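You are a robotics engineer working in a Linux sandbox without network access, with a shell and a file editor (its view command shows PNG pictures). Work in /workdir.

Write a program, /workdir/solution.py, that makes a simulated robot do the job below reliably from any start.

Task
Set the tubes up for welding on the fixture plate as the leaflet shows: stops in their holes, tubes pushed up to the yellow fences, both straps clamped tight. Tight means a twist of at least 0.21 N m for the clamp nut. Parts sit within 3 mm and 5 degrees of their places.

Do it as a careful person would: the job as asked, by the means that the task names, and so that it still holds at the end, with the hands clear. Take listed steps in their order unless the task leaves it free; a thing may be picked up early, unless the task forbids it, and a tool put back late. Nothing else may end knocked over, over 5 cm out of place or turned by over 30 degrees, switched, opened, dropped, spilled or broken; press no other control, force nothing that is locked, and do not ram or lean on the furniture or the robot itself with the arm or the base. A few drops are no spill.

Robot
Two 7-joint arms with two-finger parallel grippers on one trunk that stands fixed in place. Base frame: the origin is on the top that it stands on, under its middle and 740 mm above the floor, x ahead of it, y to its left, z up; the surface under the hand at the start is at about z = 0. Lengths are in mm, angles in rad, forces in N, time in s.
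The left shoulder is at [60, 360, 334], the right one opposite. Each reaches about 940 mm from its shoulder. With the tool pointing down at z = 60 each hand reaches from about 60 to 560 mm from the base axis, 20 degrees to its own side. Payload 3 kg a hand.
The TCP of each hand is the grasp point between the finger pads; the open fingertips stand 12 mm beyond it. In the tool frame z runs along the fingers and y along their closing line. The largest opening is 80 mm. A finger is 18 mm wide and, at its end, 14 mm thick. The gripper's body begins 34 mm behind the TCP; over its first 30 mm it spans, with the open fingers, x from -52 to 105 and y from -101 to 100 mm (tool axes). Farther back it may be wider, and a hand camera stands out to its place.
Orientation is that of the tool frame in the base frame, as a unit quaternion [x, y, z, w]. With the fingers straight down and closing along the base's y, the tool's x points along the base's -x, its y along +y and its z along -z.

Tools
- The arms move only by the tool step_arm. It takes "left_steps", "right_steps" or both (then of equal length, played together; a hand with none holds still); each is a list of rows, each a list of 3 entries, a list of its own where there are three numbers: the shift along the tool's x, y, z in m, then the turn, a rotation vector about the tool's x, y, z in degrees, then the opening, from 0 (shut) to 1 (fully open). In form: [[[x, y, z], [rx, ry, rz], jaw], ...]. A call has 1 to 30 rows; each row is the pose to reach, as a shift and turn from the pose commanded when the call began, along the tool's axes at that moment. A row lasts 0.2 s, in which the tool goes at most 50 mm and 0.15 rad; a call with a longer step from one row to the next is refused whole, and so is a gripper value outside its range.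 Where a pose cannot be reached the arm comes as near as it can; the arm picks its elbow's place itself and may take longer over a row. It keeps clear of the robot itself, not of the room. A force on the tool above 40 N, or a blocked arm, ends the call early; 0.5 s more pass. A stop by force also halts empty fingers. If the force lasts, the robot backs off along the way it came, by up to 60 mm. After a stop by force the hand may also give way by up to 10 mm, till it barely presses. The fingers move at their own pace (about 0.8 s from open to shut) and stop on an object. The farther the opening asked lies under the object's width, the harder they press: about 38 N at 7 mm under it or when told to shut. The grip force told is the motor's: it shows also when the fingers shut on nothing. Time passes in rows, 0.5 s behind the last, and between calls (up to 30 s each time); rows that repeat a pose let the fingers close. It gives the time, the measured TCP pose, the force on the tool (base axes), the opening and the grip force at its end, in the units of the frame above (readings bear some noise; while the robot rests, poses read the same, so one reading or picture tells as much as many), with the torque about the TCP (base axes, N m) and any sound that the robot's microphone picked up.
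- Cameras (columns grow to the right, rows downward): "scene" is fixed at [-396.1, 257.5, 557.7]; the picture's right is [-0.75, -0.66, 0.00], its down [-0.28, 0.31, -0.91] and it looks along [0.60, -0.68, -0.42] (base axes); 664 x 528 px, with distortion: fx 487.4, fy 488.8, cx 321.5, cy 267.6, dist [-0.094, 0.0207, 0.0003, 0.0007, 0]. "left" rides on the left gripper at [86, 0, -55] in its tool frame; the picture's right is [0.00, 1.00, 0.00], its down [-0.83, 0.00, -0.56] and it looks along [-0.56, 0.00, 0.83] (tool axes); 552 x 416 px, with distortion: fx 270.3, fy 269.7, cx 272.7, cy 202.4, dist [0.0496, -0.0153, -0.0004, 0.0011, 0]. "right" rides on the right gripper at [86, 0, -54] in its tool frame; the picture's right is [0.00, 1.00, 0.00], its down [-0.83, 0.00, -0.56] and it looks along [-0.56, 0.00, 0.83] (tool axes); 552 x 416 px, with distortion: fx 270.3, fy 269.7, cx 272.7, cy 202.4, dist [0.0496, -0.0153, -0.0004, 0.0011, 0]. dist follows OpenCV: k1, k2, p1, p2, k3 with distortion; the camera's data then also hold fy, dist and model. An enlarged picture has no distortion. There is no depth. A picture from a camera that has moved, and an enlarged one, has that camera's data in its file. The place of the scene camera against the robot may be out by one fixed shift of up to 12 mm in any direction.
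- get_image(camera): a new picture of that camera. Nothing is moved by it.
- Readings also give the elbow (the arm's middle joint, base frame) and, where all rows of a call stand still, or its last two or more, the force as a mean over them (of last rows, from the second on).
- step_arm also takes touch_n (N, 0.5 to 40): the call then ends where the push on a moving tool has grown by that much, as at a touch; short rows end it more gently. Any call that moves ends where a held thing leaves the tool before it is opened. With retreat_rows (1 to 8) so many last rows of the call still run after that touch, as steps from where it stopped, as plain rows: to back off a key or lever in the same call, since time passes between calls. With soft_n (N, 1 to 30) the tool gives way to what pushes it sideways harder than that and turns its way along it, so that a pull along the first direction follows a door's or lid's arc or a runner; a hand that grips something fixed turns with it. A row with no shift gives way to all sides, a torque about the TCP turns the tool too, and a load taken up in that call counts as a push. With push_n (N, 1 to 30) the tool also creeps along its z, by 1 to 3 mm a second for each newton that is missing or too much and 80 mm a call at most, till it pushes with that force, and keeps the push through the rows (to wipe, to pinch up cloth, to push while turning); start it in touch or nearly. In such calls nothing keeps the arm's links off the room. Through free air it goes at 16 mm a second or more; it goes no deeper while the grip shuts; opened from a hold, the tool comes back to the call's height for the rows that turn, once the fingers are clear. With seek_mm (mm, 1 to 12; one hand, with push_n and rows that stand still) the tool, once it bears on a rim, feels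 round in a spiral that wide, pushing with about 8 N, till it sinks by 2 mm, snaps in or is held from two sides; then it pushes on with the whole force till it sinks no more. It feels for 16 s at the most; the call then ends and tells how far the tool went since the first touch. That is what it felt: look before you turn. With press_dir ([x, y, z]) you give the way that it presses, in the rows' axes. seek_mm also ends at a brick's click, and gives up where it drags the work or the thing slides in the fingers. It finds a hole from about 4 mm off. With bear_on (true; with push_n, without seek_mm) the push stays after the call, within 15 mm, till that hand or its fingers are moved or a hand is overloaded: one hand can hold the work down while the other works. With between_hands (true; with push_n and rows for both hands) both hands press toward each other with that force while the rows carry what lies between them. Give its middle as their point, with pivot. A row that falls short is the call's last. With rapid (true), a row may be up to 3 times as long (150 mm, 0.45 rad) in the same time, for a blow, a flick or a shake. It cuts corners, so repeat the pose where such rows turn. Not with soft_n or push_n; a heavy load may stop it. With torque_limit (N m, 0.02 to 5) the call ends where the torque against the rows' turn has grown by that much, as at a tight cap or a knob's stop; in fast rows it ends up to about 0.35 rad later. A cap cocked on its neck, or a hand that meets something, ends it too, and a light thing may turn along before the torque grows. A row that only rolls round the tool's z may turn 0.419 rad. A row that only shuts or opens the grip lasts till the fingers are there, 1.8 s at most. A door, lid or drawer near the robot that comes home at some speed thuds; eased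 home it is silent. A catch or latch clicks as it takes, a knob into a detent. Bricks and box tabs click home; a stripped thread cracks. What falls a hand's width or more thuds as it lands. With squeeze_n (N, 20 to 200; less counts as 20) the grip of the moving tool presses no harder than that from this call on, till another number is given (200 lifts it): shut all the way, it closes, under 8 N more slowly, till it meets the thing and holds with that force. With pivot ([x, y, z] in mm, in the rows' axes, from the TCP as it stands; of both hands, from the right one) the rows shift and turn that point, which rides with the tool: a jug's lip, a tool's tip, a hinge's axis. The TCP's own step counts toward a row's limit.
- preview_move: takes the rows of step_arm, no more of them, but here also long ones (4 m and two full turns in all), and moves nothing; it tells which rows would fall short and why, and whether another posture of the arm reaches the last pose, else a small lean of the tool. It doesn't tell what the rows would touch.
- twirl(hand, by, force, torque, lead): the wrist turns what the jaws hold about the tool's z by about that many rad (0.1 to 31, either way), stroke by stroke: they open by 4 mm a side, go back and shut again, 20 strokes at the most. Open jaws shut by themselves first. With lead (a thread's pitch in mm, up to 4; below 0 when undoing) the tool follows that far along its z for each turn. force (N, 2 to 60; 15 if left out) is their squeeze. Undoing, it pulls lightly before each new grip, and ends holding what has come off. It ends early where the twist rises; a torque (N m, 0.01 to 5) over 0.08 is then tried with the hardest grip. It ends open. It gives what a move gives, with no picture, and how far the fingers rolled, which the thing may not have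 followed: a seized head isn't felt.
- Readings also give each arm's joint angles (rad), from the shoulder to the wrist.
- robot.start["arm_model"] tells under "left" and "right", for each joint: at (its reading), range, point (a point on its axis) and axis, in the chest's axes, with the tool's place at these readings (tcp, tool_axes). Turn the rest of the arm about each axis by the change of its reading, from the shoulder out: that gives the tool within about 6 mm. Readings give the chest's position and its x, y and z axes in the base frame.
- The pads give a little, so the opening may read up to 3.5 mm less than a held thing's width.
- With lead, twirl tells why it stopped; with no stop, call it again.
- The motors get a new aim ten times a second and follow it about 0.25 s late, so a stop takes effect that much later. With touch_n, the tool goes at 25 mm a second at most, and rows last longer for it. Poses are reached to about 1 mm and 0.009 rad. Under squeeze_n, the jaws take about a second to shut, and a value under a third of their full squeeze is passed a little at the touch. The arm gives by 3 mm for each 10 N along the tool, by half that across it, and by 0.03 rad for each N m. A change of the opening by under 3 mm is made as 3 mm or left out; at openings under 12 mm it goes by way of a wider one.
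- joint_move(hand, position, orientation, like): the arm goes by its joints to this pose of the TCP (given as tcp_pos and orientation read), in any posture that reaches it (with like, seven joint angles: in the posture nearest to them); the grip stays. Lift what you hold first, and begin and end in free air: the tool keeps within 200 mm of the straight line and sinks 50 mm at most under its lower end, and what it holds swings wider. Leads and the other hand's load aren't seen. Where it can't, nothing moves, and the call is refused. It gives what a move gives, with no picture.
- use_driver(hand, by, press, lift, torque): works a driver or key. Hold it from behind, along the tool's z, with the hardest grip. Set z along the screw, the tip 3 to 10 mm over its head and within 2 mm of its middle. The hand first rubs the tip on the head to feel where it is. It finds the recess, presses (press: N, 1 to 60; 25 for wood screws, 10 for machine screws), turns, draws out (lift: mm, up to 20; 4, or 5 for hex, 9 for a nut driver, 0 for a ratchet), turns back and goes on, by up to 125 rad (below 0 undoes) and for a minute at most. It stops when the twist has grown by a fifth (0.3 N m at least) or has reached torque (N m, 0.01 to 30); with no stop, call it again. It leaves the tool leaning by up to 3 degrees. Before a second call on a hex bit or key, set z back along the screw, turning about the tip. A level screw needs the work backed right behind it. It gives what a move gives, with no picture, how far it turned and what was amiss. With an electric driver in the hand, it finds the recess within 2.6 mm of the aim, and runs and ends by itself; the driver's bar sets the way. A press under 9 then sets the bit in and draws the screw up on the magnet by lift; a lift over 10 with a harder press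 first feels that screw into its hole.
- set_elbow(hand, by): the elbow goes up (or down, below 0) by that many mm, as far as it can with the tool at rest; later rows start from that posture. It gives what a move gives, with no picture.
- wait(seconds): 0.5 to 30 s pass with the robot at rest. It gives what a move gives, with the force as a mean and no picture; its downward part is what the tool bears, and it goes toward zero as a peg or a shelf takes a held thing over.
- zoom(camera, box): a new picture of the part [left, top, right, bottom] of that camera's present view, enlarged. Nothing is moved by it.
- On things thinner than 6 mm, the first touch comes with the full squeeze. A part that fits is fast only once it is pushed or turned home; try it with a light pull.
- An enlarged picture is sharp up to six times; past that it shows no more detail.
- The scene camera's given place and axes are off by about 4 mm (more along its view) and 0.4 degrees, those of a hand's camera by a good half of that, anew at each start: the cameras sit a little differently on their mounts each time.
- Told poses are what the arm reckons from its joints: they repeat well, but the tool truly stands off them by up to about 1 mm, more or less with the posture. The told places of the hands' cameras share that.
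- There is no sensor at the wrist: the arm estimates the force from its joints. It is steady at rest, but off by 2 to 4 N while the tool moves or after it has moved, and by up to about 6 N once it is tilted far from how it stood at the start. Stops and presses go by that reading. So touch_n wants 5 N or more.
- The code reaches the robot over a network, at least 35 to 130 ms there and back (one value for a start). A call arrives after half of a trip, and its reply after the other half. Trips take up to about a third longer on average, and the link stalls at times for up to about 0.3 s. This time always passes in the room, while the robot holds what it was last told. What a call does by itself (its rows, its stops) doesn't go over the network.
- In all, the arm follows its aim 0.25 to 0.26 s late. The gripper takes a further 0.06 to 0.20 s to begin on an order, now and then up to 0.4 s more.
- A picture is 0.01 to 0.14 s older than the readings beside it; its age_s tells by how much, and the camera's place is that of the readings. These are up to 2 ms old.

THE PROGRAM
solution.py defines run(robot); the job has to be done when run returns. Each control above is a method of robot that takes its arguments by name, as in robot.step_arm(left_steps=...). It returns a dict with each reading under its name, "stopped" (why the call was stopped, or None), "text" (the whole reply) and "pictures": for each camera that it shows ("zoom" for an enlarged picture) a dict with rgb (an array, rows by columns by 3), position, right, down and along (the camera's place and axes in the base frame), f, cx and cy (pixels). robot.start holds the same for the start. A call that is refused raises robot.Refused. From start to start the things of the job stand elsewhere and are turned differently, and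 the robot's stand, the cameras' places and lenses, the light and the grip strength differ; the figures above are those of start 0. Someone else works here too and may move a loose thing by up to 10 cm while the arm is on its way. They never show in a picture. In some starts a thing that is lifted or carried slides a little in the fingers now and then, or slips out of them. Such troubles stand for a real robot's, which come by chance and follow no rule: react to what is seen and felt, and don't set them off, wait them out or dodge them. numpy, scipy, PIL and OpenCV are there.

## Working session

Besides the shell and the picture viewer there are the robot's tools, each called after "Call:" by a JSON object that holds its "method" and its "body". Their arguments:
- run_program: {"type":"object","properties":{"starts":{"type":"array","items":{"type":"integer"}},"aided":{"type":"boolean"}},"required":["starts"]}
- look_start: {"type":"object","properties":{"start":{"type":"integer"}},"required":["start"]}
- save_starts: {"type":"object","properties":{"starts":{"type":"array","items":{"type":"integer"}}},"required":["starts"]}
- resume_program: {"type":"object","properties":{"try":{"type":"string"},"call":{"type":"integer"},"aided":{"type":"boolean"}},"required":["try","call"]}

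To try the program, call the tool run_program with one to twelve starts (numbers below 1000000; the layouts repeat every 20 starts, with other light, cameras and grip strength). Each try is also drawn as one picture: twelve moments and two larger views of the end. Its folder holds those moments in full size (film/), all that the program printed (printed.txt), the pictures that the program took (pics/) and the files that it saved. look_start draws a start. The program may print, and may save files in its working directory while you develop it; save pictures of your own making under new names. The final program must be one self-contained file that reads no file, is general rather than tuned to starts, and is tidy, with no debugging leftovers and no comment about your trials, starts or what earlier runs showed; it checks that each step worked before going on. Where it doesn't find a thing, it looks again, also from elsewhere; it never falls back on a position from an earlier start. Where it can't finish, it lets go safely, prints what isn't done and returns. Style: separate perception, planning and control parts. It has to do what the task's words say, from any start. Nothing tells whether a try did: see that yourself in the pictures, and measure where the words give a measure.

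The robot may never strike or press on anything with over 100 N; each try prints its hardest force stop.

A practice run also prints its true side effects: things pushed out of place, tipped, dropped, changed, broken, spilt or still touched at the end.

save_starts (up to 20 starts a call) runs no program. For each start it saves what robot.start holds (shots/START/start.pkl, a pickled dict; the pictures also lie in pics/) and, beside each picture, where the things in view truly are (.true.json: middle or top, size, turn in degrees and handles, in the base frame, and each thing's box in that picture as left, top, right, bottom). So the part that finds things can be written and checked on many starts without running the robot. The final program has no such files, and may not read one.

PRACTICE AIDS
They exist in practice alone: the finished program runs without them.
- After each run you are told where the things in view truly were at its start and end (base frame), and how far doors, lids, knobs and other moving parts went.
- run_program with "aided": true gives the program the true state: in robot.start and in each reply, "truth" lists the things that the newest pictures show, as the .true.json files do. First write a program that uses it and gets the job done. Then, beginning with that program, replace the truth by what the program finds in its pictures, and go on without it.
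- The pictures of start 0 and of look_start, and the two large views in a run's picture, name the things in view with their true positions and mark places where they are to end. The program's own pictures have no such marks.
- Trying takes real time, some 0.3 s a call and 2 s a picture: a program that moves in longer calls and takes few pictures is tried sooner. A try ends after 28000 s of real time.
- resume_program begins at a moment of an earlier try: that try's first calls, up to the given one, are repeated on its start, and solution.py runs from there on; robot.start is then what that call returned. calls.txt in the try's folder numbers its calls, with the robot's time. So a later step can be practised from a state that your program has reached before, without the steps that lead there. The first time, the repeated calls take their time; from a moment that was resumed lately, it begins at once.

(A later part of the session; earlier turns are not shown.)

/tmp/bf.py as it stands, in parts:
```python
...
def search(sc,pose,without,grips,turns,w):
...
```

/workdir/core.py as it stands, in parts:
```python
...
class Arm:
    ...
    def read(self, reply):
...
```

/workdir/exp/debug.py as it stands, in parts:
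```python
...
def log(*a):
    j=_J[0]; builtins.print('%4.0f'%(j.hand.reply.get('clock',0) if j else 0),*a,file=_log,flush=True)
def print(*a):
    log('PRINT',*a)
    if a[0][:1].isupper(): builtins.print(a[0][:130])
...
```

Call:
{"method": "run_program", "body": {"starts": [178,198,163,183,145,151,159,142]}}

```text
start 178: the program ran to its end; ended at 1699 s after 867 calls; force stops 1, the hardest at 40 N; side effects: none; picture: runs/045_start178/film.png
truly, at the start (base frame, mm): long tube middle [374.0, 4.0, 13.0], turned 1.0 degrees; long tube middle [294.0, -54.0, 13.0], turned 0.0 degrees; short tube middle [237.0, -153.0, 13.0], turned -157.0 degrees; short tube middle [423.0, -328.0, 13.0], turned -109.0 degrees; short tube middle [352.0, -716.0, 13.0], turned -1.0 degrees; round stop middle [411.0, -512.0, 17.0], turned -92.0 degrees; round stop middle [345.0, -581.0, 12.0], turned -1.0 degrees; round stop middle [400.0, -557.0, 17.0], turned 22.0 degrees; round stop middle [369.0, -656.0, 17.0], turned -157.0 degrees; round stop middle [296.0, -595.0, 17.0], turned -54.0 degrees; clamp strap middle [443.0, -603.0, 6.0], turned 91.0 degrees; clamp strap middle [430.0, -761.0, 6.0], turned -89.0 degrees; clamp nut middle [438.0, -177.0, 6.0], turned 94.0 degrees; clamp nut middle [438.0, -438.0, 6.0], turned -103.0 degrees; welding leaflet middle [580.0, -356.0, 133.0], turned -93.0 degrees; rubber glide middle [436.0, 94.0, 6.0], turned -90.0 degrees
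truly, at the end (base frame, mm): long tube middle [191.0, -365.0, 33.0], turned 90.0 degrees; long tube middle [340.0, -365.0, 33.0], turned 90.0 degrees; short tube middle [266.0, -240.0, 33.0], turned 0.0 degrees; short tube middle [265.0, -340.0, 33.0], turned 0.0 degrees; short tube middle [266.0, -490.0, 33.0], turned 180.0 degrees; round stop middle [265.0, -465.0, 26.0], turned -167.0 degrees; round stop middle [265.0, -515.0, 26.0], turned 138.0 degrees; round stop middle [165.0, -465.0, 26.0], turned -5.0 degrees; round stop middle [265.0, -365.0, 26.0], turned -143.0 degrees; round stop middle [165.0, -265.0, 26.0], turned 123.0 degrees; round stop middle [265.0, -315.0, 26.0], turned 35.0 degrees; clamp strap middle [266.0, -265.0, 51.0], turned -90.0 degrees; clamp strap middle [266.0, -414.0, 51.0], turned -90.0 degrees; clamp nut middle [265.0, -415.0, 63.0], turned 91.0 degrees; clamp nut middle [265.0, -265.0, 63.0], turned 65.0 degrees; stop block middle [210.0, -665.0, 9.0], turned -90.0 degrees
Looking again: the short tube at (353, -676) is no longer there.
The tubes are set up and both straps are clamped.

start 198: the program ran to its end; ended at 1298 s after 703 calls; force stops 1, the hardest at 40 N; side effects: none; picture: runs/045_start198/film.png
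truly, at the start (base frame, mm): long tube middle [374.0, 4.0, 13.0], turned 1.0 degrees; long tube middle [294.0, -54.0, 13.0], turned 0.0 degrees; short tube middle [237.0, -153.0, 13.0], turned -157.0 degrees; short tube middle [423.0, -328.0, 13.0], turned -109.0 degrees; short tube middle [352.0, -716.0, 13.0], turned -1.0 degrees; round stop middle [411.0, -512.0, 17.0], turned -92.0 degrees; round stop middle [345.0, -581.0, 12.0], turned -1.0 degrees; round stop middle [400.0, -557.0, 17.0], turned 22.0 degrees; round stop middle [369.0, -656.0, 17.0], turned -157.0 degrees; round stop middle [296.0, -595.0, 17.0], turned -54.0 degrees; clamp strap middle [443.0, -603.0, 6.0], turned 91.0 degrees; clamp strap middle [430.0, -761.0, 6.0], turned -89.0 degrees; clamp nut middle [438.0, -177.0, 6.0], turned 94.0 degrees; clamp nut middle [438.0, -438.0, 6.0], turned -103.0 degrees; rubber glide middle [436.0, 94.0, 6.0], turned -90.0 degrees; rubber glide middle [364.0, 94.0, 6.0], turned -90.0 degrees
truly, at the end (base frame, mm): long tube middle [189.0, -365.0, 33.0], turned 90.0 degrees; long tube middle [340.0, -365.0, 33.0], turned 90.0 degrees; short tube middle [265.0, -240.0, 33.0], turned 0.0 degrees; short tube middle [264.0, -340.0, 33.0], turned 0.0 degrees; short tube middle [264.0, -435.0, 33.0], turned -171.0 degrees; round stop middle [164.0, -465.0, 26.0], turned -9.0 degrees; round stop middle [215.0, -490.0, 32.0], turned 22.0 degrees; round stop middle [160.0, -292.0, 32.0], turned 144.0 degrees; round stop middle [265.0, -365.0, 26.0], turned -59.0 degrees; round stop middle [432.0, -657.0, 12.0], turned -175.0 degrees; round stop middle [276.0, -277.0, 32.0], turned -63.0 degrees; clamp strap middle [443.0, -604.0, 6.0], turned 91.0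 degrees; clamp strap middle [430.0, -761.0, 6.0], turned -89.0 degrees; clamp nut middle [438.0, -177.0, 6.0], turned 94.0 degrees; clamp nut middle [438.0, -438.0, 6.0], turned -103.0 degrees; knurled foot middle [209.0, 94.0, 24.0], turned -90.0 degrees
Looking again: the long tube at (188, -364) does not go home.
Looking again: the long tube at (188, -364) does not go home.
Looking again: the long tube at (188, -364) does not go home.
Looking again: the long tube at (188, -364) does not go home.
Looking again: the long tube at (188, -364) does not go home.
Looking again: the long tube at (188, -364) does not go home.
Looking again: the long tube at (188, -364) does not go home.
Looking again: the long tube at (188, -364) does not go home.
The job is not finished: the attempts with the stop have run out.
Not done: put in (stop), put in (stop), put in (stop), put in (stop), push home (long tube), push back (long tube), put in (short

start 163: the program ran to its end; ended at 2094 s after 1046 calls; force stops 1, the hardest at 46 N; side effects: none; picture: runs/045_start163/film.png
truly, at the start (base frame, mm): long tube middle [443.0, 79.0, 13.0], turned -2.0 degrees; long tube middle [472.0, -50.0, 13.0], turned -7.0 degrees; short tube middle [158.0, -92.0, 13.0], turned -14.0 degrees; short tube middle [493.0, -260.0, 13.0], turned 69.0 degrees; short tube middle [370.0, -725.0, 13.0], turned -176.0 degrees; round stop middle [99.0, -710.0, 17.0], turned -94.0 degrees; round stop middle [169.0, -373.0, 17.0], turned 69.0 degrees; round stop middle [450.0, -452.0, 17.0], turned 46.0 degrees; clamp strap middle [439.0, -554.0, 6.0], turned -91.0 degrees; clamp strap middle [411.0, -603.0, 6.0], turned -89.0 degrees; clamp nut middle [490.0, -681.0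, 6.0], turned 6.0 degrees; clamp nut middle [506.0, -503.0, 6.0], turned 158.0 degrees; welding leaflet middle [645.0, -382.0, 133.0], turned -89.0 degrees; rubber glide middle [486.0, 144.0, 6.0], turned -90.0 degrees; rubber glide middle [414.0, 144.0, 6.0], turned -90.0 degrees; knurled foot middle [331.0, 144.0, 24.0], turned -90.0 degrees
truly, at the end (base frame, mm): long tube middle [241.0, -315.0, 33.0], turned -90.0 degrees; long tube middle [390.0, -315.0, 33.0], turned 90.0 degrees; short tube middle [316.0, -190.0, 33.0], turned 180.0 degrees; short tube middle [316.0, -290.0, 33.0], turned 180.0 degrees; short tube middle [316.0, -440.0, 33.0], turned 0.0 degrees; round stop middle [315.0, -265.0, 26.0], turned -176.0 degrees; round stop middle [315.0, -415.0, 26.0], turned -10.0 degrees; round stop middle [215.0, -215.0, 26.0], turned -161.0 degrees; round stop middle [215.0, -415.0, 26.0], turned 18.0 degrees; round stop middle [315.0, -465.0, 26.0], turned 75.0 degrees; round stop middle [315.0, -315.0, 26.0], turned 31.0 degrees; clamp strap middle [315.0, -365.0, 51.0], turned -90.0 degrees; clamp strap middle [315.0, -215.0, 51.0], turned -90.0 degrees; clamp nut middle [315.0, -365.0, 63.0], turned 161.0 degrees; clamp nut middle [315.0, -215.0, 63.0], turned -147.0 degrees; stop block middle [260.0, -615.0, 9.0], turned -90.0 degrees
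Looking again: the stop is not in the fingers.
Looking again: the long tube is not in the fingers.
Looking again: the short tube at (420, -615) is no longer there.
Looking again: the short tube at (446, -578) is no longer there.
Looking again: the short tube at (384, -628) is no longer there.
Looking again: the nut sits askew in the fingers.
The tubes are set up and both straps are clamped.

start 183: the program ran to its end; ended at 1115 s after 456 calls; force stops 0; side effects: none; picture: runs/045_start183/film.png
truly, at the start (base frame, mm): long tube middle [443.0, 79.0, 13.0], turned -2.0 degrees; long tube middle [472.0, -50.0, 13.0], turned -7.0 degrees; short tube middle [158.0, -92.0, 13.0], turned -14.0 degrees; short tube middle [493.0, -260.0, 13.0], turned 69.0 degrees; short tube middle [370.0, -725.0, 13.0], turned -176.0 degrees; round stop middle [99.0, -710.0, 17.0], turned -94.0 degrees; round stop middle [169.0, -373.0, 17.0], turned 69.0 degrees; round stop middle [450.0, -452.0, 17.0], turned 46.0 degrees; clamp strap middle [439.0, -554.0, 6.0], turned -91.0 degrees; clamp strap middle [411.0, -603.0, 6.0], turned -89.0 degrees; clamp nut middle [490.0, -681.0, 6.0], turned 6.0 degrees; clamp nut middle [506.0, -503.0, 6.0], turned 158.0 degrees; welding leaflet middle [645.0, -382.0, 133.0], turned -89.0 degrees; rubber glide middle [486.0, 144.0, 6.0], turned -90.0 degrees; rubber glide middle [414.0, 144.0, 6.0], turned -90.0 degrees; knurled foot middle [331.0, 144.0, 24.0], turned -90.0 degrees
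truly, at the end (base frame, mm): long tube middle [466.0, 15.0, 13.0], turned -5.0 degrees; long tube middle [471.0, -48.0, 13.0], turned -7.0 degrees; short tube middle [158.0, -92.0, 13.0], turned -14.0 degrees; short tube middle [493.0, -260.0, 13.0], turned 69.0 degrees; short tube middle [370.0, -725.0, 13.0], turned -176.0 degrees; round stop middle [315.0, -265.0, 26.0], turned -131.0 degrees; round stop middle [315.0, -315.0, 26.0], turned 86.0 degrees; round stop middle [215.0, -215.0, 26.0], turned -168.0 degrees; round stop middle [220.0, -393.0, 32.0], turned -10.0 degrees; round stop middle [315.0, -415.0, 26.0], turned 76.0 degrees; round stop middle [170.0, -465.0, 12.0], turned 152.0 degrees; clamp strap middle [439.0, -554.0, 6.0], turned -91.0 degrees; clamp strap middle [411.0, -603.0, 6.0], turned -89.0 degrees; clamp nut middle [506.0, -503.0, 6.0], turned 158.0 degrees; stop block middle [260.0, -615.0, 9.0], turned -90.0 degrees; welding leaflet middle [645.0, -382.0, 133.0], turned -89.0 degrees
Looking again: the long tube at (445, 78) is no longer there.
Looking again: no stop can be gripped.
Looking again: no stop can be gripped.
Planning anew: the stop at (212, -389) lies otherwise than it seemed.
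Looking again: no stop can be gripped.
Planning anew: the stop at (207, -396) lies otherwise than it seemed.
Looking again: no stop can be gripped.
Planning anew: the stop at (207, -396) lies otherwise than it seemed.
Looking again: no stop can be gripped.
Planning anew: the stop at (207, -397) lies otherwise than it seemed.
The job is not finished: the attempts with the stop have run out.
Not done: put in (stop), put in (stop), put in (long tube), push home (long tube), put in (long tube), push back (long tube), put

start 145: the program ran to its end; ended at 1562 s after 800 calls; force stops 0; side effects: none; picture: runs/045_start145/film.png
truly, at the start (base frame, mm): long tube middle [383.0, 13.0, 13.0], turned -10.0 degrees; long tube middle [358.0, -63.0, 13.0], turned -1.0 degrees; short tube middle [238.0, -151.0, 13.0], turned -134.0 degrees; short tube middle [475.0, -175.0, 13.0], turned 97.0 degrees; short tube middle [485.0, -751.0, 13.0], turned -12.0 degrees; round stop middle [419.0, -557.0, 17.0], turned 118.0 degrees; round stop middle [388.0, -687.0, 17.0], turned -84.0 degrees; round stop middle [364.0, -755.0, 17.0], turned -86.0 degrees; round stop middle [502.0, -364.0, 17.0], turned 5.0 degrees; clamp strap middle [423.0, -602.0, 6.0], turned -91.0 degrees; clamp strap middle [417.0, -647.0, 6.0], turned -90.0 degrees; clamp nut middle [479.0, -534.0, 6.0], turned 158.0 degrees; clamp nut middle [488.0, -287.0, 6.0], turned 33.0 degrees; rubber glide middle [486.0, 94.0, 6.0], turned -90.0 degrees; rubber glide middle [414.0, 94.0, 6.0], turned -90.0 degrees; rubber glide middle [486.0, 166.0, 6.0], turned -90.0 degrees
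truly, at the end (base frame, mm): long tube middle [241.0, -365.0, 33.0], turned 90.0 degrees; long tube middle [390.0, -365.0, 33.0], turned -90.0 degrees; short tube middle [316.0, -340.0, 33.0], turned 180.0 degrees; short tube middle [316.0, -240.0, 33.0], turned 0.0 degrees; short tube middle [316.0, -490.0, 33.0], turned 180.0 degrees; round stop middle [215.0, -265.0, 26.0], turned 73.0 degrees; round stop middle [315.0, -365.0, 26.0], turned -100.0 degrees; round stop middle [315.0, -515.0, 26.0], turned 79.0 degrees; round stop middle [215.0, -465.0, 26.0], turned -145.0 degrees; round stop middle [315.0, -315.0, 26.0], turned 35.0 degrees; round stop middle [315.0, -465.0, 26.0], turned 137.0 degrees; clamp strap middle [315.0, -415.0, 51.0], turned -90.0 degrees; clamp strap middle [316.0, -265.0, 51.0], turned -90.0 degrees; clamp nut middle [315.0, -415.0, 63.0], turned 13.0 degrees; clamp nut middle [315.0, -265.0, 63.0], turned -27.0 degrees; stop block middle [260.0, -665.0, 9.0], turned -90.0 degrees
Looking again: the stop at (419, -556) is no longer there.
The tubes are set up and both straps are clamped.

start 151: the program ran to its end; ended at 1269 s after 669 calls; force stops 0; side effects: none; picture: runs/045_start151/film.png
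truly, at the start (base frame, mm): long tube middle [419.0, -76.0, 13.0], turned -1.0 degrees; long tube middle [323.0, -143.0, 13.0], turned 7.0 degrees; short tube middle [230.0, -246.0, 13.0], turned -158.0 degrees; short tube middle [455.0, -244.0, 13.0], turned -10.0 degrees; short tube middle [428.0, -836.0, 13.0], turned 155.0 degrees; round stop middle [144.0, -550.0, 17.0], turned 4.0 degrees; round stop middle [44.0, -823.0, 17.0], turned 82.0 degrees; round stop middle [270.0, -878.0, 17.0], turned 127.0 degrees; round stop middle [465.0, -484.0, 17.0], turned -138.0 degrees; round stop middle [518.0, -543.0, 17.0], turned 116.0 degrees; round stop middle [502.0, -615.0, 17.0], turned -118.0 degrees; clamp strap middle [81.0, -654.0, 6.0], turned -10.0 degrees; clamp strap middle [425.0, -756.0, 6.0], turned -90.0 degrees; clamp nut middle [478.0, -329.0, 6.0], turned -18.0 degrees; clamp nut middle [548.0, -716.0, 6.0], turned 30.0 degrees; rubber glide middle [486.0, -6.0, 6.0], turned -90.0 degrees
truly, at the end (base frame, mm): long tube middle [241.0, -465.0, 33.0], turned -90.0 degrees; long tube middle [390.0, -465.0, 33.0], turned 90.0 degrees; short tube middle [316.0, -439.0, 33.0], turned 180.0 degrees; short tube middle [316.0, -340.0, 33.0], turned 0.0 degrees; short tube middle [316.0, -590.0, 33.0], turned 0.0 degrees; round stop middle [315.0, -565.0, 26.0], turned 64.0 degrees; round stop middle [315.0, -465.0, 26.0], turned -158.0 degrees; round stop middle [315.0, -615.0, 26.0], turned -113.0 degrees; round stop middle [215.0, -365.0, 26.0], turned -2.0 degrees; round stop middle [215.0, -565.0, 26.0], turned 117.0 degrees; round stop middle [315.0, -415.0, 26.0], turned -103.0 degrees; clamp strap middle [315.0, -515.0, 51.0], turned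 90.0 degrees; clamp strap middle [315.0, -364.0, 51.0], turned -90.0 degrees; clamp nut middle [315.0, -365.0, 63.0], turned 36.0 degrees; clamp nut middle [315.0, -515.0, 63.0], turned -53.0 degrees; stop block middle [260.0, -765.0, 9.0], turned -90.0 degrees
The tubes are set up and both straps are clamped.

start 159: the program ran to its end; ended at 1616 s after 795 calls; force stops 0; side effects: none; picture: runs/045_start159/film.png
truly, at the start (base frame, mm): long tube middle [469.0, -81.0, 13.0], turned 0.0 degrees; short tube middle [446.0, -225.0, 13.0], turned 8.0 degrees; short tube middle [394.0, -848.0, 13.0], turned 165.0 degrees; round stop middle [270.0, -661.0, 17.0], turned -70.0 degrees; round stop middle [137.0, -619.0, 17.0], turned -23.0 degrees; round stop middle [210.0, -877.0, 17.0], turned -74.0 degrees; round stop middle [143.0, -435.0, 12.0], turned 93.0 degrees; round stop middle [623.0, -782.0, 17.0], turned -128.0 degrees; round stop middle [137.0, -794.0, 17.0], turned -163.0 degrees; clamp strap middle [423.0, -688.0, 6.0], turned -95.0 degrees; clamp strap middle [462.0, -760.0, 6.0], turned -87.0 degrees; clamp nut middle [475.0, -449.0, 6.0], turned -176.0 degrees; clamp nut middle [458.0, -526.0, 6.0], turned 73.0 degrees; stop block middle [260.0, -765.0, 9.0], turned -90.0 degrees; rubber glide middle [486.0, -6.0, 6.0], turned -90.0 degrees; rubber glide middle [414.0, -6.0, 6.0], turned -90.0 degrees
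truly, at the end (base frame, mm): long tube middle [241.0, -465.0, 33.0], turned -90.0 degrees; long tube middle [390.0, -465.0, 33.0], turned -90.0 degrees; short tube middle [316.0, -440.0, 33.0], turned 0.0 degrees; short tube middle [316.0, -340.0, 33.0], turned -180.0 degrees; short tube middle [316.0, -591.0, 33.0], turned 0.0 degrees; round stop middle [215.0, -365.0, 26.0], turned -25.0 degrees; round stop middle [215.0, -565.0, 26.0], turned -23.0 degrees; round stop middle [315.0, -465.0, 26.0], turned 106.0 degrees; round stop middle [315.0, -615.0, 26.0], turned 103.0 degrees; round stop middle [315.0, -415.0, 26.0], turned -143.0 degrees; round stop middle [315.0, -565.0, 26.0], turned -97.0 degrees; clamp strap middle [315.0, -515.0, 51.0], turned 90.0 degrees; clamp strap middle [315.0, -365.0, 51.0], turned -90.0 degrees; clamp nut middle [315.0, -365.0, 63.0], turned 47.0 degrees; clamp nut middle [315.0, -515.0, 63.0], turned 8.0 degrees; stop block middle [260.0, -765.0, 9.0], turned -90.0 degrees
Looking again: the stop at (137, -795) is no longer there.
Planning anew: the stop at (64, -847) lies otherwise than it seemed.
The tubes are set up and both straps are clamped.

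start 142: the program ran to its end; ended at 1806 s after 911 calls; force stops 0; side effects: none; picture: runs/045_start142/film.png
truly, at the start (base frame, mm): long tube middle [398.0, 6.0, 13.0], turned -172.0 degrees; long tube middle [372.0, -67.0, 13.0], turned -1.0 degrees; short tube middle [381.0, -138.0, 13.0], turned 23.0 degrees; short tube middle [474.0, -362.0, 13.0], turned 75.0 degrees; short tube middle [99.0, -694.0, 13.0], turned 82.0 degrees; round stop middle [347.0, -645.0, 17.0], turned -121.0 degrees; round stop middle [421.0, -598.0, 17.0], turned -136.0 degrees; round stop middle [341.0, -706.0, 17.0], turned -163.0 degrees; round stop middle [368.0, -578.0, 17.0], turned 43.0 degrees; round stop middle [164.0, -726.0, 17.0], turned 57.0 degrees; round stop middle [131.0, -444.0, 17.0], turned 119.0 degrees; clamp strap middle [414.0, -768.0, 6.0], turned -90.0 degrees; clamp strap middle [571.0, -646.0, 6.0], turned -93.0 degrees; clamp nut middle [469.0, -586.0, 6.0], turned -179.0 degrees; clamp nut middle [487.0, -503.0, 6.0], turned -128.0 degrees; rubber glide middle [486.0, 94.0, 6.0], turned -90.0 degrees
truly, at the end (base frame, mm): long tube middle [241.0, -365.0, 33.0], turned -90.0 degrees; long tube middle [390.0, -366.0, 33.0], turned -90.0 degrees; short tube middle [316.0, -240.0, 33.0], turned 0.0 degrees; short tube middle [316.0, -490.0, 33.0], turned -180.0 degrees; short tube middle [316.0, -340.0, 33.0], turned 0.0 degrees; round stop middle [215.0, -465.0, 26.0], turned 150.0 degrees; round stop middle [315.0, -315.0, 26.0], turned -105.0 degrees; round stop middle [315.0, -465.0, 26.0], turned -117.0 degrees; round stop middle [215.0, -265.0, 26.0], turned -136.0 degrees; round stop middle [315.0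, -365.0, 26.0], turned -160.0 degrees; round stop middle [315.0, -515.0, 26.0], turned 34.0 degrees; clamp strap middle [315.0, -415.0, 51.0], turned -90.0 degrees; clamp strap middle [315.0, -266.0, 51.0], turned 90.0 degrees; clamp nut middle [315.0, -415.0, 63.0], turned 4.0 degrees; clamp nut middle [315.0, -265.0, 63.0], turned 172.0 degrees; stop block middle [260.0, -665.0, 9.0], turned -90.0 degrees
Looking again: the stop does not go down into its place.
Looking again: the stop is not in the fingers.
The tubes are set up and both straps are clamped.
```

```bash
cd /workdir; grep -n "== put_in short" runs/045_start198/log.txt | head -3; awk '/== put_in short tube \[ -49.  -225/{c++} c>=1' runs/045_start198/log.txt | grep -v -E "shift|settle|descend" | cut -c1-190 | sed -n 1,60p
```

```text
156: 642 == put_in short tube [-49.   25.5  12.5] ck9
166: 682 == put_in short tube [-49.  -75.   12.5] ck10
176: 721 == put_in short tube [ -49.  -225.    12.5] ck11
 721 == put_in short tube [ -49.  -225.    12.5] ck11
 721 freeing the short tube at (354, -714) Stroke the short tube at (354, -714) 1s
 721 drag the short tube at (354, -714) [ 0.35 37.    0.  ] (354,-714,37.0 y-90 p0) cost 0.3
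 733   bear True {} [ 353.32 -713.84   37.3 ] F [-3.93  4.45 14.53] 
 736   bear True {} [ 355.74 -679.05   37.54] F [ 0.9 -3.3 16. ] 
 738 pick the short tube at (355, -677) cost 1.4 0.2 1.8 (331,-676,20.0 y0 p0) -> (290,-489,40.0 y-179 p0) open 41.0 41.0
 749   picked w 25.2 F [ 0.2  0.2 -2.1]
 756   held v52 m 1.00 s 0.38 d [-0.16  0.24 -0.83] deg [ 0.03  0.2  -0.17] e 1.00
 762   play True [ 290.41 -487.98   57.16] want [ 290.15 -488.37   56.75] F [ 1.9  0.1 -1.6] 
 764   play False [ 290.16 -488.42   41.42] want [ 290.09 -488.38   39.75] F [ 0.8 -0.1 -1.1] in row 8 : changed by as much as was asked
 765   play True [ 290.16 -488.42   40.92] want [ 290.09 -488.38   39.75] F [-0.2  0.3  5.5] 
 765   tucked [ 0.38 -0.17  1.3 ] F [-0.2  0.3  5.5] T [ 0.07 -0.01  0.13] 
 785   review v55 True lo(-0.5,-0.8,0.1) lo(-1.9,-8.3,0.1) sh(-0.3,-3.5,1.1) sh(0.1,0.5,0.2) sh(-1.0,0.2,0.2)
 792   inspect v56 short tube [-0.07 -4.    0.  ] deg 0.86
 792 shove {} 0.0 the short tube at (265, -243) [-0.08  4.   -0.  ] (288,-278,46.0 y-178 p0) cost 1.9
 804   play True [ 287.45 -264.43   45.96] want [ 287.92 -263.4    46.  ] F [-0.1 -5.9  1.2] 
 813   inspect v57 short tube [-0.11 -0.47 -0.  ] deg 0.18
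 815   inspect v58 long tube [-2.04 -8.27  0.  ] deg 0.10
 815 shove {} 0.0 the long tube at (189, -372) [-0.05  8.27 -0.  ] (187,-533,40.9 y-179 p-15) cost 2.1
 832   play True [ 187.43 -516.45   41.52] want [ 187.15 -514.19   40.93] F [  0.7 -10.1   3.6] 
 841   inspect v59 long tube [-3.12 -0.3  -0.  ] deg 0.27
 844   inspect v60 long tube [-3.25 -0.26 -0.  ] deg 0.20
 847   inspect v61 long tube [-3.23 -0.22 -0.  ] deg 0.17
 850   inspect v62 long tube [-3.24 -0.29  0.  ] deg 0.22
 853   inspect v63 long tube [-3.23 -0.28  0.  ] deg 0.23
 856   inspect v64 long tube [-3.22 -0.23  0.  ] deg 0.21
 856 PRINT Looking again: the long tube at (188, -364) does not go home.
 884   review v70 False lo(0.0,-0.7,0.1) lo(-3.0,-0.2,0.2) sh(-0.1,-0.4,0.2) sh(-0.5,0.3,0.5)
 884 stock v70 20s [4, 0, 1, 2, 2] plate [ 314.35 -263.82   20.  ] clutter []
 884 == put_in stop [-150.     0.    11.5] ck12
 903   inspect v71 long tube [-3.16 -0.22  0.  ] deg 0.27
 906   inspect v72 long tube [-3.14 -0.29  0.  ] deg 0.26
 908   inspect v73 long tube [-3.13 -0.27  0.  ] deg 0.26
 911   inspect v74 long tube [-3.09 -0.27  0.  ] deg 0.27
 914   inspect v75 long tube [-3.15 -0.3   0.  ] deg 0.25
 916   inspect v76 long tube [-3.15 -0.29  0.  ] deg 0.26
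 919   inspect v77 long tube [-3.12 -0.28  0.  ] deg 0.26
 919 PRINT Looking again: the long tube at (188, -364) does not go home.
 938   review v83 True lo(-0.6,-0.5,0.1) lo(-3.6,-0.3,0.4) sh(-0.5,-0.4,0.3) sh(-0.8,0.3,0.4)
 938 stock v83 16s [4, 0, 1, 2, 2] plate [ 314.35 -263.82   20.  ] clutter []
 938 == put_in stop [-150.     0.    11.5] ck13
 954   inspect v84 long tube [-3.17 -0.25  0.  ] deg 0.24
 956   inspect v85 long tube [-3.16 -0.22  0.  ] deg 0.23
 959   inspect v86 long tube [-3.19 -0.18  0.  ] deg 0.23
 962   inspect v87 long tube [-3.13 -0.33  0.  ] deg 0.24
 964   inspect v88 long tube [-3.15 -0.31  0.  ] deg 0.20
 967   inspect v89 long tube [-3.14 -0.32  0.  ] deg 0.22
 970   inspect v90 long tube [-3.15 -0.35  0.  ] deg 0.22
 970 PRINT Looking again: the long tube at (188, -364) does not go home.
 980   swing False [ 0.84 -1.3  -0.66  2.75 -0.25  2.09  0.71] [ 0.71 -1.21 -0.59  2.74 -0.21  2.04  0.58] None
 980   swing False [ 0.84 -1.3  -0.66  2.75 -0.25  2.09  0.71] [ 0.71 -1.21 -0.59  2.74 -0.21  2.04  0.58] None
 980   swing False [ 0.84 -1.3  -0.66  2.75 -0.25  2.09  0.71] [ 0.71 -1.21 -0.59  2.74 -0.21  2.04  0.58] None
 980   swing False [ 0.84 -1.3  -0.66  2.75 -0.25  2.09  0.71] [ 0.71 -1.21 -0.59  2.74 -0.21  2.04  0.58] None
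 980   swing False [ 0.84 -1.3  -0.66  2.75 -0.25  2.09  0.71] [ 0.71 -1.21 -0.59  2.74 -0.21  2.04  0.58] None
1010   review v96 True lo(-0.5,-0.9,0.1) lo(-3.2,-0.4,0.2) sh(-0.4,-0.2,0.1) sh(-1.2,0.2,0.3)
1010 stock v96 14s [4, 0, 1, 2, 2] plate [ 314.35 -263.82   20.  ] clutter [[-79.0, -646.0, 62.0]]
1010 == put_in stop [-150.     0.    11.5] ck14
1026   inspect v97 long tube [-3.21 -0.35  0.  ] deg 0.23
1029   inspect v98 long tube [-3.31 -0.3   0.  ] deg 0.25
1032   inspect v99 long tube [-3.34 -0.3   0.  ] deg 0.23
```

```bash
cd /workdir && awk '/== put_in short tube \[ -49.  -225/{c++} c>=1' runs/045_start178/log.txt | grep -v -E "shift|settle" | cut -c1-190 | sed -n 1,75p | grep -A40 -m1 "inspect"
```

```text
 792   inspect v62 short tube [-0.15 -1.76  0.  ] deg 0.21
 792 shove {} 0.0 the short tube at (265, -241) [-0.01  1.76 -0.  ] (287,-276,46.9 y0 p0) cost 1.9
 806   descend gap 0.1 off [-0.04 -0.06] cmd [ 0.24 -0.13  0.1 ] deg 0.20 F [-1.3 -0.1  1.6] 
 807   play True [ 287.44 -265.02   47.19] want [ 287.23 -264.19   46.89] F [ 1.6 -5.6  1. ] 
 818   inspect v63 short tube [-0.09 -0.17  0.  ] deg 0.15
 820   inspect v64 long tube [-1.85 -7.95  0.  ] deg 0.11
 820 shove {} 0.0 the long tube at (189, -372) [-0.03  7.94  0.  ] (187,-533,41.8 y-179 p-15) cost 2.1
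 834   descend gap -0.4 off [-0.11 -0.08] cmd [ 0.12 -0.12 -0.5 ] deg 0.33 F [0.5 0.2 0.9] 
 836   play True [ 186.43 -515.07   42.14] want [ 186.52 -514.54   41.81] F [-0.2 -0.1  1.6] 
 845   inspect v65 long tube [-0.85  0.06  0.  ] deg -0.54
 848   inspect v66 long tube [-0.84 -0.32  0.  ] deg -0.53
 860   review v69 True lo(-0.4,-1.0,0.0) lo(-0.9,-0.4,0.4) sh(-0.1,0.1,0.0) sh(-0.2,-0.3,0.0) sh(-0.2,0.6,0.0)
 860 == put_in strap [-50.   0.  31.] ck13
 860 pick the strap at (443, -601) cost 0.0 0.3 0.6 (443,-601,14.9 y1 p0) -> (264,-265,59.9 y-179 p0) open 38.0 38.0
 872   descend gap -0.6 off [-0.18  0.29] cmd [-0.12 -0.28 -0.38] deg 0.22 F [-1.1 -0.6  1. ] 
 875   picked w 21.6 F [-1.4 -1.3 -1.1]
 886   held v71 m 0.82 s 0.59 d [-0.17  0.04  0.1 ] deg [-0.    0.01 -0.03] e 0.52
 893   descend gap 0.3 off [0.76 0.44] cmd [ 0.54  0.22 -0.22] deg 0.08 F [-0.5  0.4 -1.4] 
 896 == put_in strap [ -50. -150.   31.] ck14
 896 freeing the strap at (430, -759) Stroke the strap at (430, -759) 1s
 896 drag the strap at (430, -759) [-1.84 79.98  0.  ] (430,-763,27.4 y-88 p-22) cost 1.8
 902   swing True [-0.39  0.01 -0.2   2.85 -0.29  0.26  1.66] [-0.6   0.02  0.01  2.85 -0.31  0.25  1.67] None
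 909   descend gap 0.8 off [-0.27  0.02] cmd [-0.32 -0.02  0.44] deg 0.37 F [-0.6  1.3  1.8] 
 910   bear True {} [ 430.12 -763.     26.44] F [-2.96  2.8  12.83] 
 915   bear True {} [ 429.16 -682.8    26.25] F [-0.3 -0.1 16.3] 
 917 pick the strap at (430, -681) cost 0.0 0.3 0.8 (430,-681,14.9 y0 p0) -> (264,-415,59.9 y0 p0) open 38.0 38.0
 928   descend gap 0.4 off [0.   0.05] cmd [-0.2   0.05  0.19] deg 0.39 F [-0.3  0.3  1.4] 
 931   picked w 21.6 F [ 0.   0.  -1.4]
 938   held v75 m 1.00 s 0.64 d [-0.61  0.24 -0.06] deg [ 0.01  0.06 -0.05] e 1.00
 944   descend gap 0.0 off [0.63 0.53] cmd [ 0.5   0.26 -0.41] deg 0.22 F [ 0.1 -0.5  0.7] 
 965   review v78 True lo(-0.2,-1.1,0.2) lo(-0.9,-0.4,0.4) sh(0.1,-1.0,0.1) sh(-0.1,-0.4,0.0) sh(-0.2,0.5,0.0) st(0.6,0.0,0.0) st(0.4,0.2,0.1)
 965 == put_in nut [-50.   0.  43.] ck15
 965 pick the nut at (437, -437) cost 0.0 0.2 0.7 (437,-437,14.9 y0 p0) -> (264,-265,79.6 y-179 p0) open 46.0 46.0
 978   descend gap 0.5 off [ 0.26 -0.06] cmd [-0.16  0.17  0.09] deg 0.10 F [ 0.5 -0.8  0.6] 
 980   picked w 28.6 F [0.4 1.  0.2]
 984   swing True [-0.51 -0.04  0.56  2.76 -1.26 -0.13 -0.24] [-0.14 -0.04  0.19  2.77 -1.22 -0.12 -0.28] None
 984   swing True [-0.51 -0.04  0.56  2.76 -1.26 -0.13 -0.24] [-0.14 -0.04  0.19  2.77 -1.22 -0.12 -0.28] None
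 988   held v80 m 1.00 s 0.50 d [ 0.02 -0.07  0.01] deg [-0.   -0.04 -0.  ] e 0.60
 994   descend gap 0.3 off [-0.17  0.18] cmd [0.34 0.02 0.3 ] deg 0.22 F [ 1.2  2.1 -0.9] 
1004 == tighten
1021   play False [ 264.16 -264.64   88.9 ] want [ 263.58 -264.56   78.41] F [-0.8  0.2  1.6] in row 8 : changed by as much as was asked
```

```bash
cd /workdir && python3 tools/dv.py 045_start198 57 58 59 65; grep -n -E "^ ?[0-9]+" runs/045_start198/calls.txt | sed -n 1,2p; awk '{print}' runs/045_start198/calls.txt | grep -E " 8(1[5-9]|[23][0-9]|4[01])\.[0-9]" | cut -c1-260
```

```text
1:1 3.3 s step_arm
2:2 4.9 s joint_move
434 815.2 s joint_move
435 815.3 s get_image
436 818.8 s step_arm
437 820.0 s joint_move
438 822.5 s joint_move
439 825.0 s joint_move
440 825.1 s preview_move
441 828.5 s step_arm
442 830.0 s step_arm
443 831.8 s step_arm
444 832.8 s step_arm
445 834.5 s step_arm
446 836.3 s step_arm
447 837.5 s joint_move
448 841.0 s joint_move
449 841.1 s get_image
```

View /workdir/v/t.png

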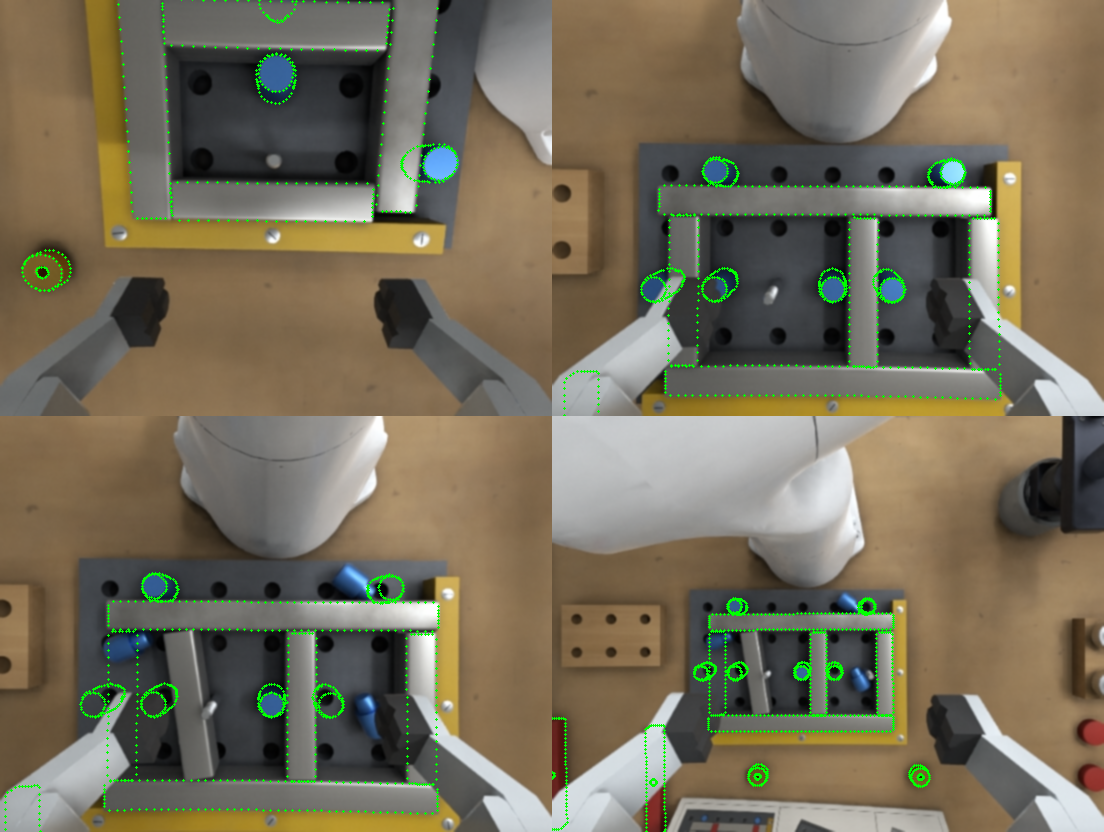

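```bash
cd /workdir && cat > /tmp/al.py <<'E'
import glob,re,numpy as np
def ins(x):
    m=re.search(r'inspect v\d+ long tube \[(.*?)\] deg (\S+)',x); return m and np.r_[np.array(m[1].split(),float)[:2],float(m[2])]
for f in sorted(glob.glob('runs/04[035]*/log.txt')+glob.glob('runs/03[69]*/log.txt')):
    L=open(f).read().splitlines()
    k=[i for i,l in enumerate(L) if '== put_in short tube [ -49.  -225' in l]
    if not k: continue
    out=[]
    for l in L[k[-1]:]:
        if '== put_in str' in l or '== put_in stop' in l: break
        a=ins(l)
        if a is not None: out.append('(%.1f %.1f %.1f°)'%tuple(a))
        m=re.search(r'shove \{\} 0.0 the long tube at \(.*?\) \[(.*?)\] \(.*? y(-?\d+) p(-?\d+)\) cost (\S+)',l)
        if m:
            d=np.array(m[1].split(),float); out.append(('AL' if abs(d[1])>abs(d[0]) else 'ac')+'y%sp%s'%(m[2],m[3]))
    print(f[14:17],*out[:7])
E
python3 /tmp/al.py
```

```text
103 (-1.8 -9.1 0.1°) ALy0p0 (-2.2 -0.3 0.0°) acy-179p-15 (-0.3 -0.4 -0.1°)
118 (-1.5 -7.3 -0.1°) ALy179p-15 (-1.5 -0.3 0.0°) acy-90p55 (-1.4 -0.2 0.4°) acy-89p55 (-1.7 -0.6 0.1°)
67/ (-2.0 -9.8 -0.4°) ALy0p0 (-1.9 -0.6 -0.2°) acy89p-15 (-0.3 -0.5 -0.1°)
93/ (-2.5 -11.0 -0.0°) ALy0p0 (-1.8 -0.3 -0.3°) acy89p-15 (-0.0 -0.4 -0.1°)
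97/ (-1.7 -9.1 0.2°) ALy0p0 (-1.4 -0.2 0.3°) acy90p-15 (-0.4 -0.1 0.0°)
99/ (-1.6 -8.6 0.1°) ALy0p0 (-1.2 -0.3 -0.2°) acy89p-15 (-0.3 -0.3 -0.2°)
120 (-2.8 -10.9 0.1°) ALy0p0 (-2.7 -0.3 0.2°) acy90p-15 (-0.3 -0.4 -0.0°)
121 (-2.7 -8.3 -0.1°) ALy179p0 (-2.3 -0.2 0.2°) acy-179p-15 (-0.2 -0.4 -0.2°)
122 (-1.9 -9.1 -0.2°) ALy179p0 (-1.7 -0.2 -0.2°) acy179p-15 (-0.3 -0.3 -0.2°)
123 (-1.5 -8.3 -0.1°) ALy0p0 (-2.2 -0.4 0.3°) acy-179p-15 (-0.4 -0.5 0.1°)
124 (-1.7 -10.2 0.2°) ALy-179p0 (-1.5 -0.3 0.1°) acy0p0 (-0.1 -0.3 -0.1°)
130 (-1.4 -5.9 -0.2°) ALy179p0 (-1.6 -0.2 -0.4°) acy179p-15 (-0.2 -0.2 -0.2°)
135 (-2.2 -8.7 0.2°) ALy-179p0 (-2.3 -0.3 0.3°) acy-179p-15 (-0.3 -0.2 -0.1°)
136 (-1.6 -11.0 0.3°) ALy-179p-15 (-1.4 -0.4 0.1°) acy-89p-15 (-0.3 -0.7 -0.1°)
139 (-2.2 -12.0 -0.1°) ALy0p0 (-2.3 -0.5 0.2°) acy90p-15 (-0.5 -0.3 -0.2°)
125 (-2.1 -7.7 0.2°) ALy-179p0 (-1.8 -0.4 0.1°) acy-179p-15 (-0.3 -0.2 -0.1°)
126 (-2.4 -7.4 -0.0°) ALy179p0 (-2.3 -0.4 -0.1°) acy89p-15 (-0.5 -0.6 0.1°)
127 (-2.6 -8.5 0.1°) ALy-179p0 (-2.5 -0.3 0.1°) acy90p-15 (-0.5 -0.4 -0.0°)
128 (-2.4 -6.9 0.3°) ALy-179p0 (-2.6 -0.2 0.2°) acy90p-15 (-0.4 -0.3 -0.0°)
129 (-2.1 -8.6 -0.3°) ALy0p0 (-2.0 -0.3 -0.3°) acy89p-15 (-0.5 -0.7 -0.1°)
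131 (-1.9 -6.2 -0.0°) ALy-179p0 (-1.9 -0.4 0.0°) acy90p-15 (-0.6 -0.6 0.1°)
132 (-2.1 -6.3 -0.0°) ALy-179p0 (-1.9 -0.2 -0.1°) acy179p-15 (-0.4 -0.1 -0.1°)
133 (-2.2 -8.7 0.1°) ALy-179p0 (-2.1 -0.4 0.0°) acy90p-15 (-0.0 -0.5 -0.1°)
134 (-1.6 -9.5 0.1°) ALy-179p0 (-1.1 -0.3 0.1°) acy90p-15 (-0.5 -0.4 0.0°)
137 (-2.4 -11.6 0.2°) ALy-179p0 (-2.7 -0.4 0.1°) acy90p-15 (-0.4 -0.6 0.1°)
143 (-1.6 -7.1 0.2°) ALy-179p0 (-1.3 -0.4 0.1°) acy-179p-15 (-0.1 -0.4 -0.1°)
158 (-1.7 -7.3 -0.1°) ALy179p-15 (-1.7 -0.4 0.3°) acy-89p55 (-1.5 -0.5 0.5°) acy-89p55 (-0.5 -1.7 -0.0°)
142 (-2.6 -6.9 -0.1°) ALy179p0 (-2.0 -0.2 -0.3°) acy179p-15 (-0.4 -0.1 -0.1°)
145 (-1.6 -6.7 -0.1°) ALy0p0 (-1.6 -0.4 -0.5°) acy179p-15 (-0.5 -0.4 -0.1°)
151 (-1.6 -6.4 0.2°) ALy-179p0 (-1.6 -0.3 0.2°) acy90p-15 (-0.4 -0.3 -0.0°)
159 (-1.9 -7.5 0.1°) ALy-179p0 (-1.6 -0.3 0.1°) acy90p-15 (-0.3 -0.6 0.1°)
163 (-2.3 -6.8 -0.0°) ALy0p0 (-2.0 -0.3 -0.0°) acy179p-15 (-0.4 -0.3 -0.1°)
178 (-1.9 -8.0 0.1°) ALy-179p-15 (-0.8 0.1 -0.5°) (-0.8 -0.3 -0.5°)
198 (-2.0 -8.3 0.1°) ALy-179p-15 (-3.1 -0.3 0.3°) (-3.2 -0.3 0.2°) (-3.2 -0.2 0.2°) (-3.2 -0.3 0.2°) (-3.2 -0.3 0.2°)
```

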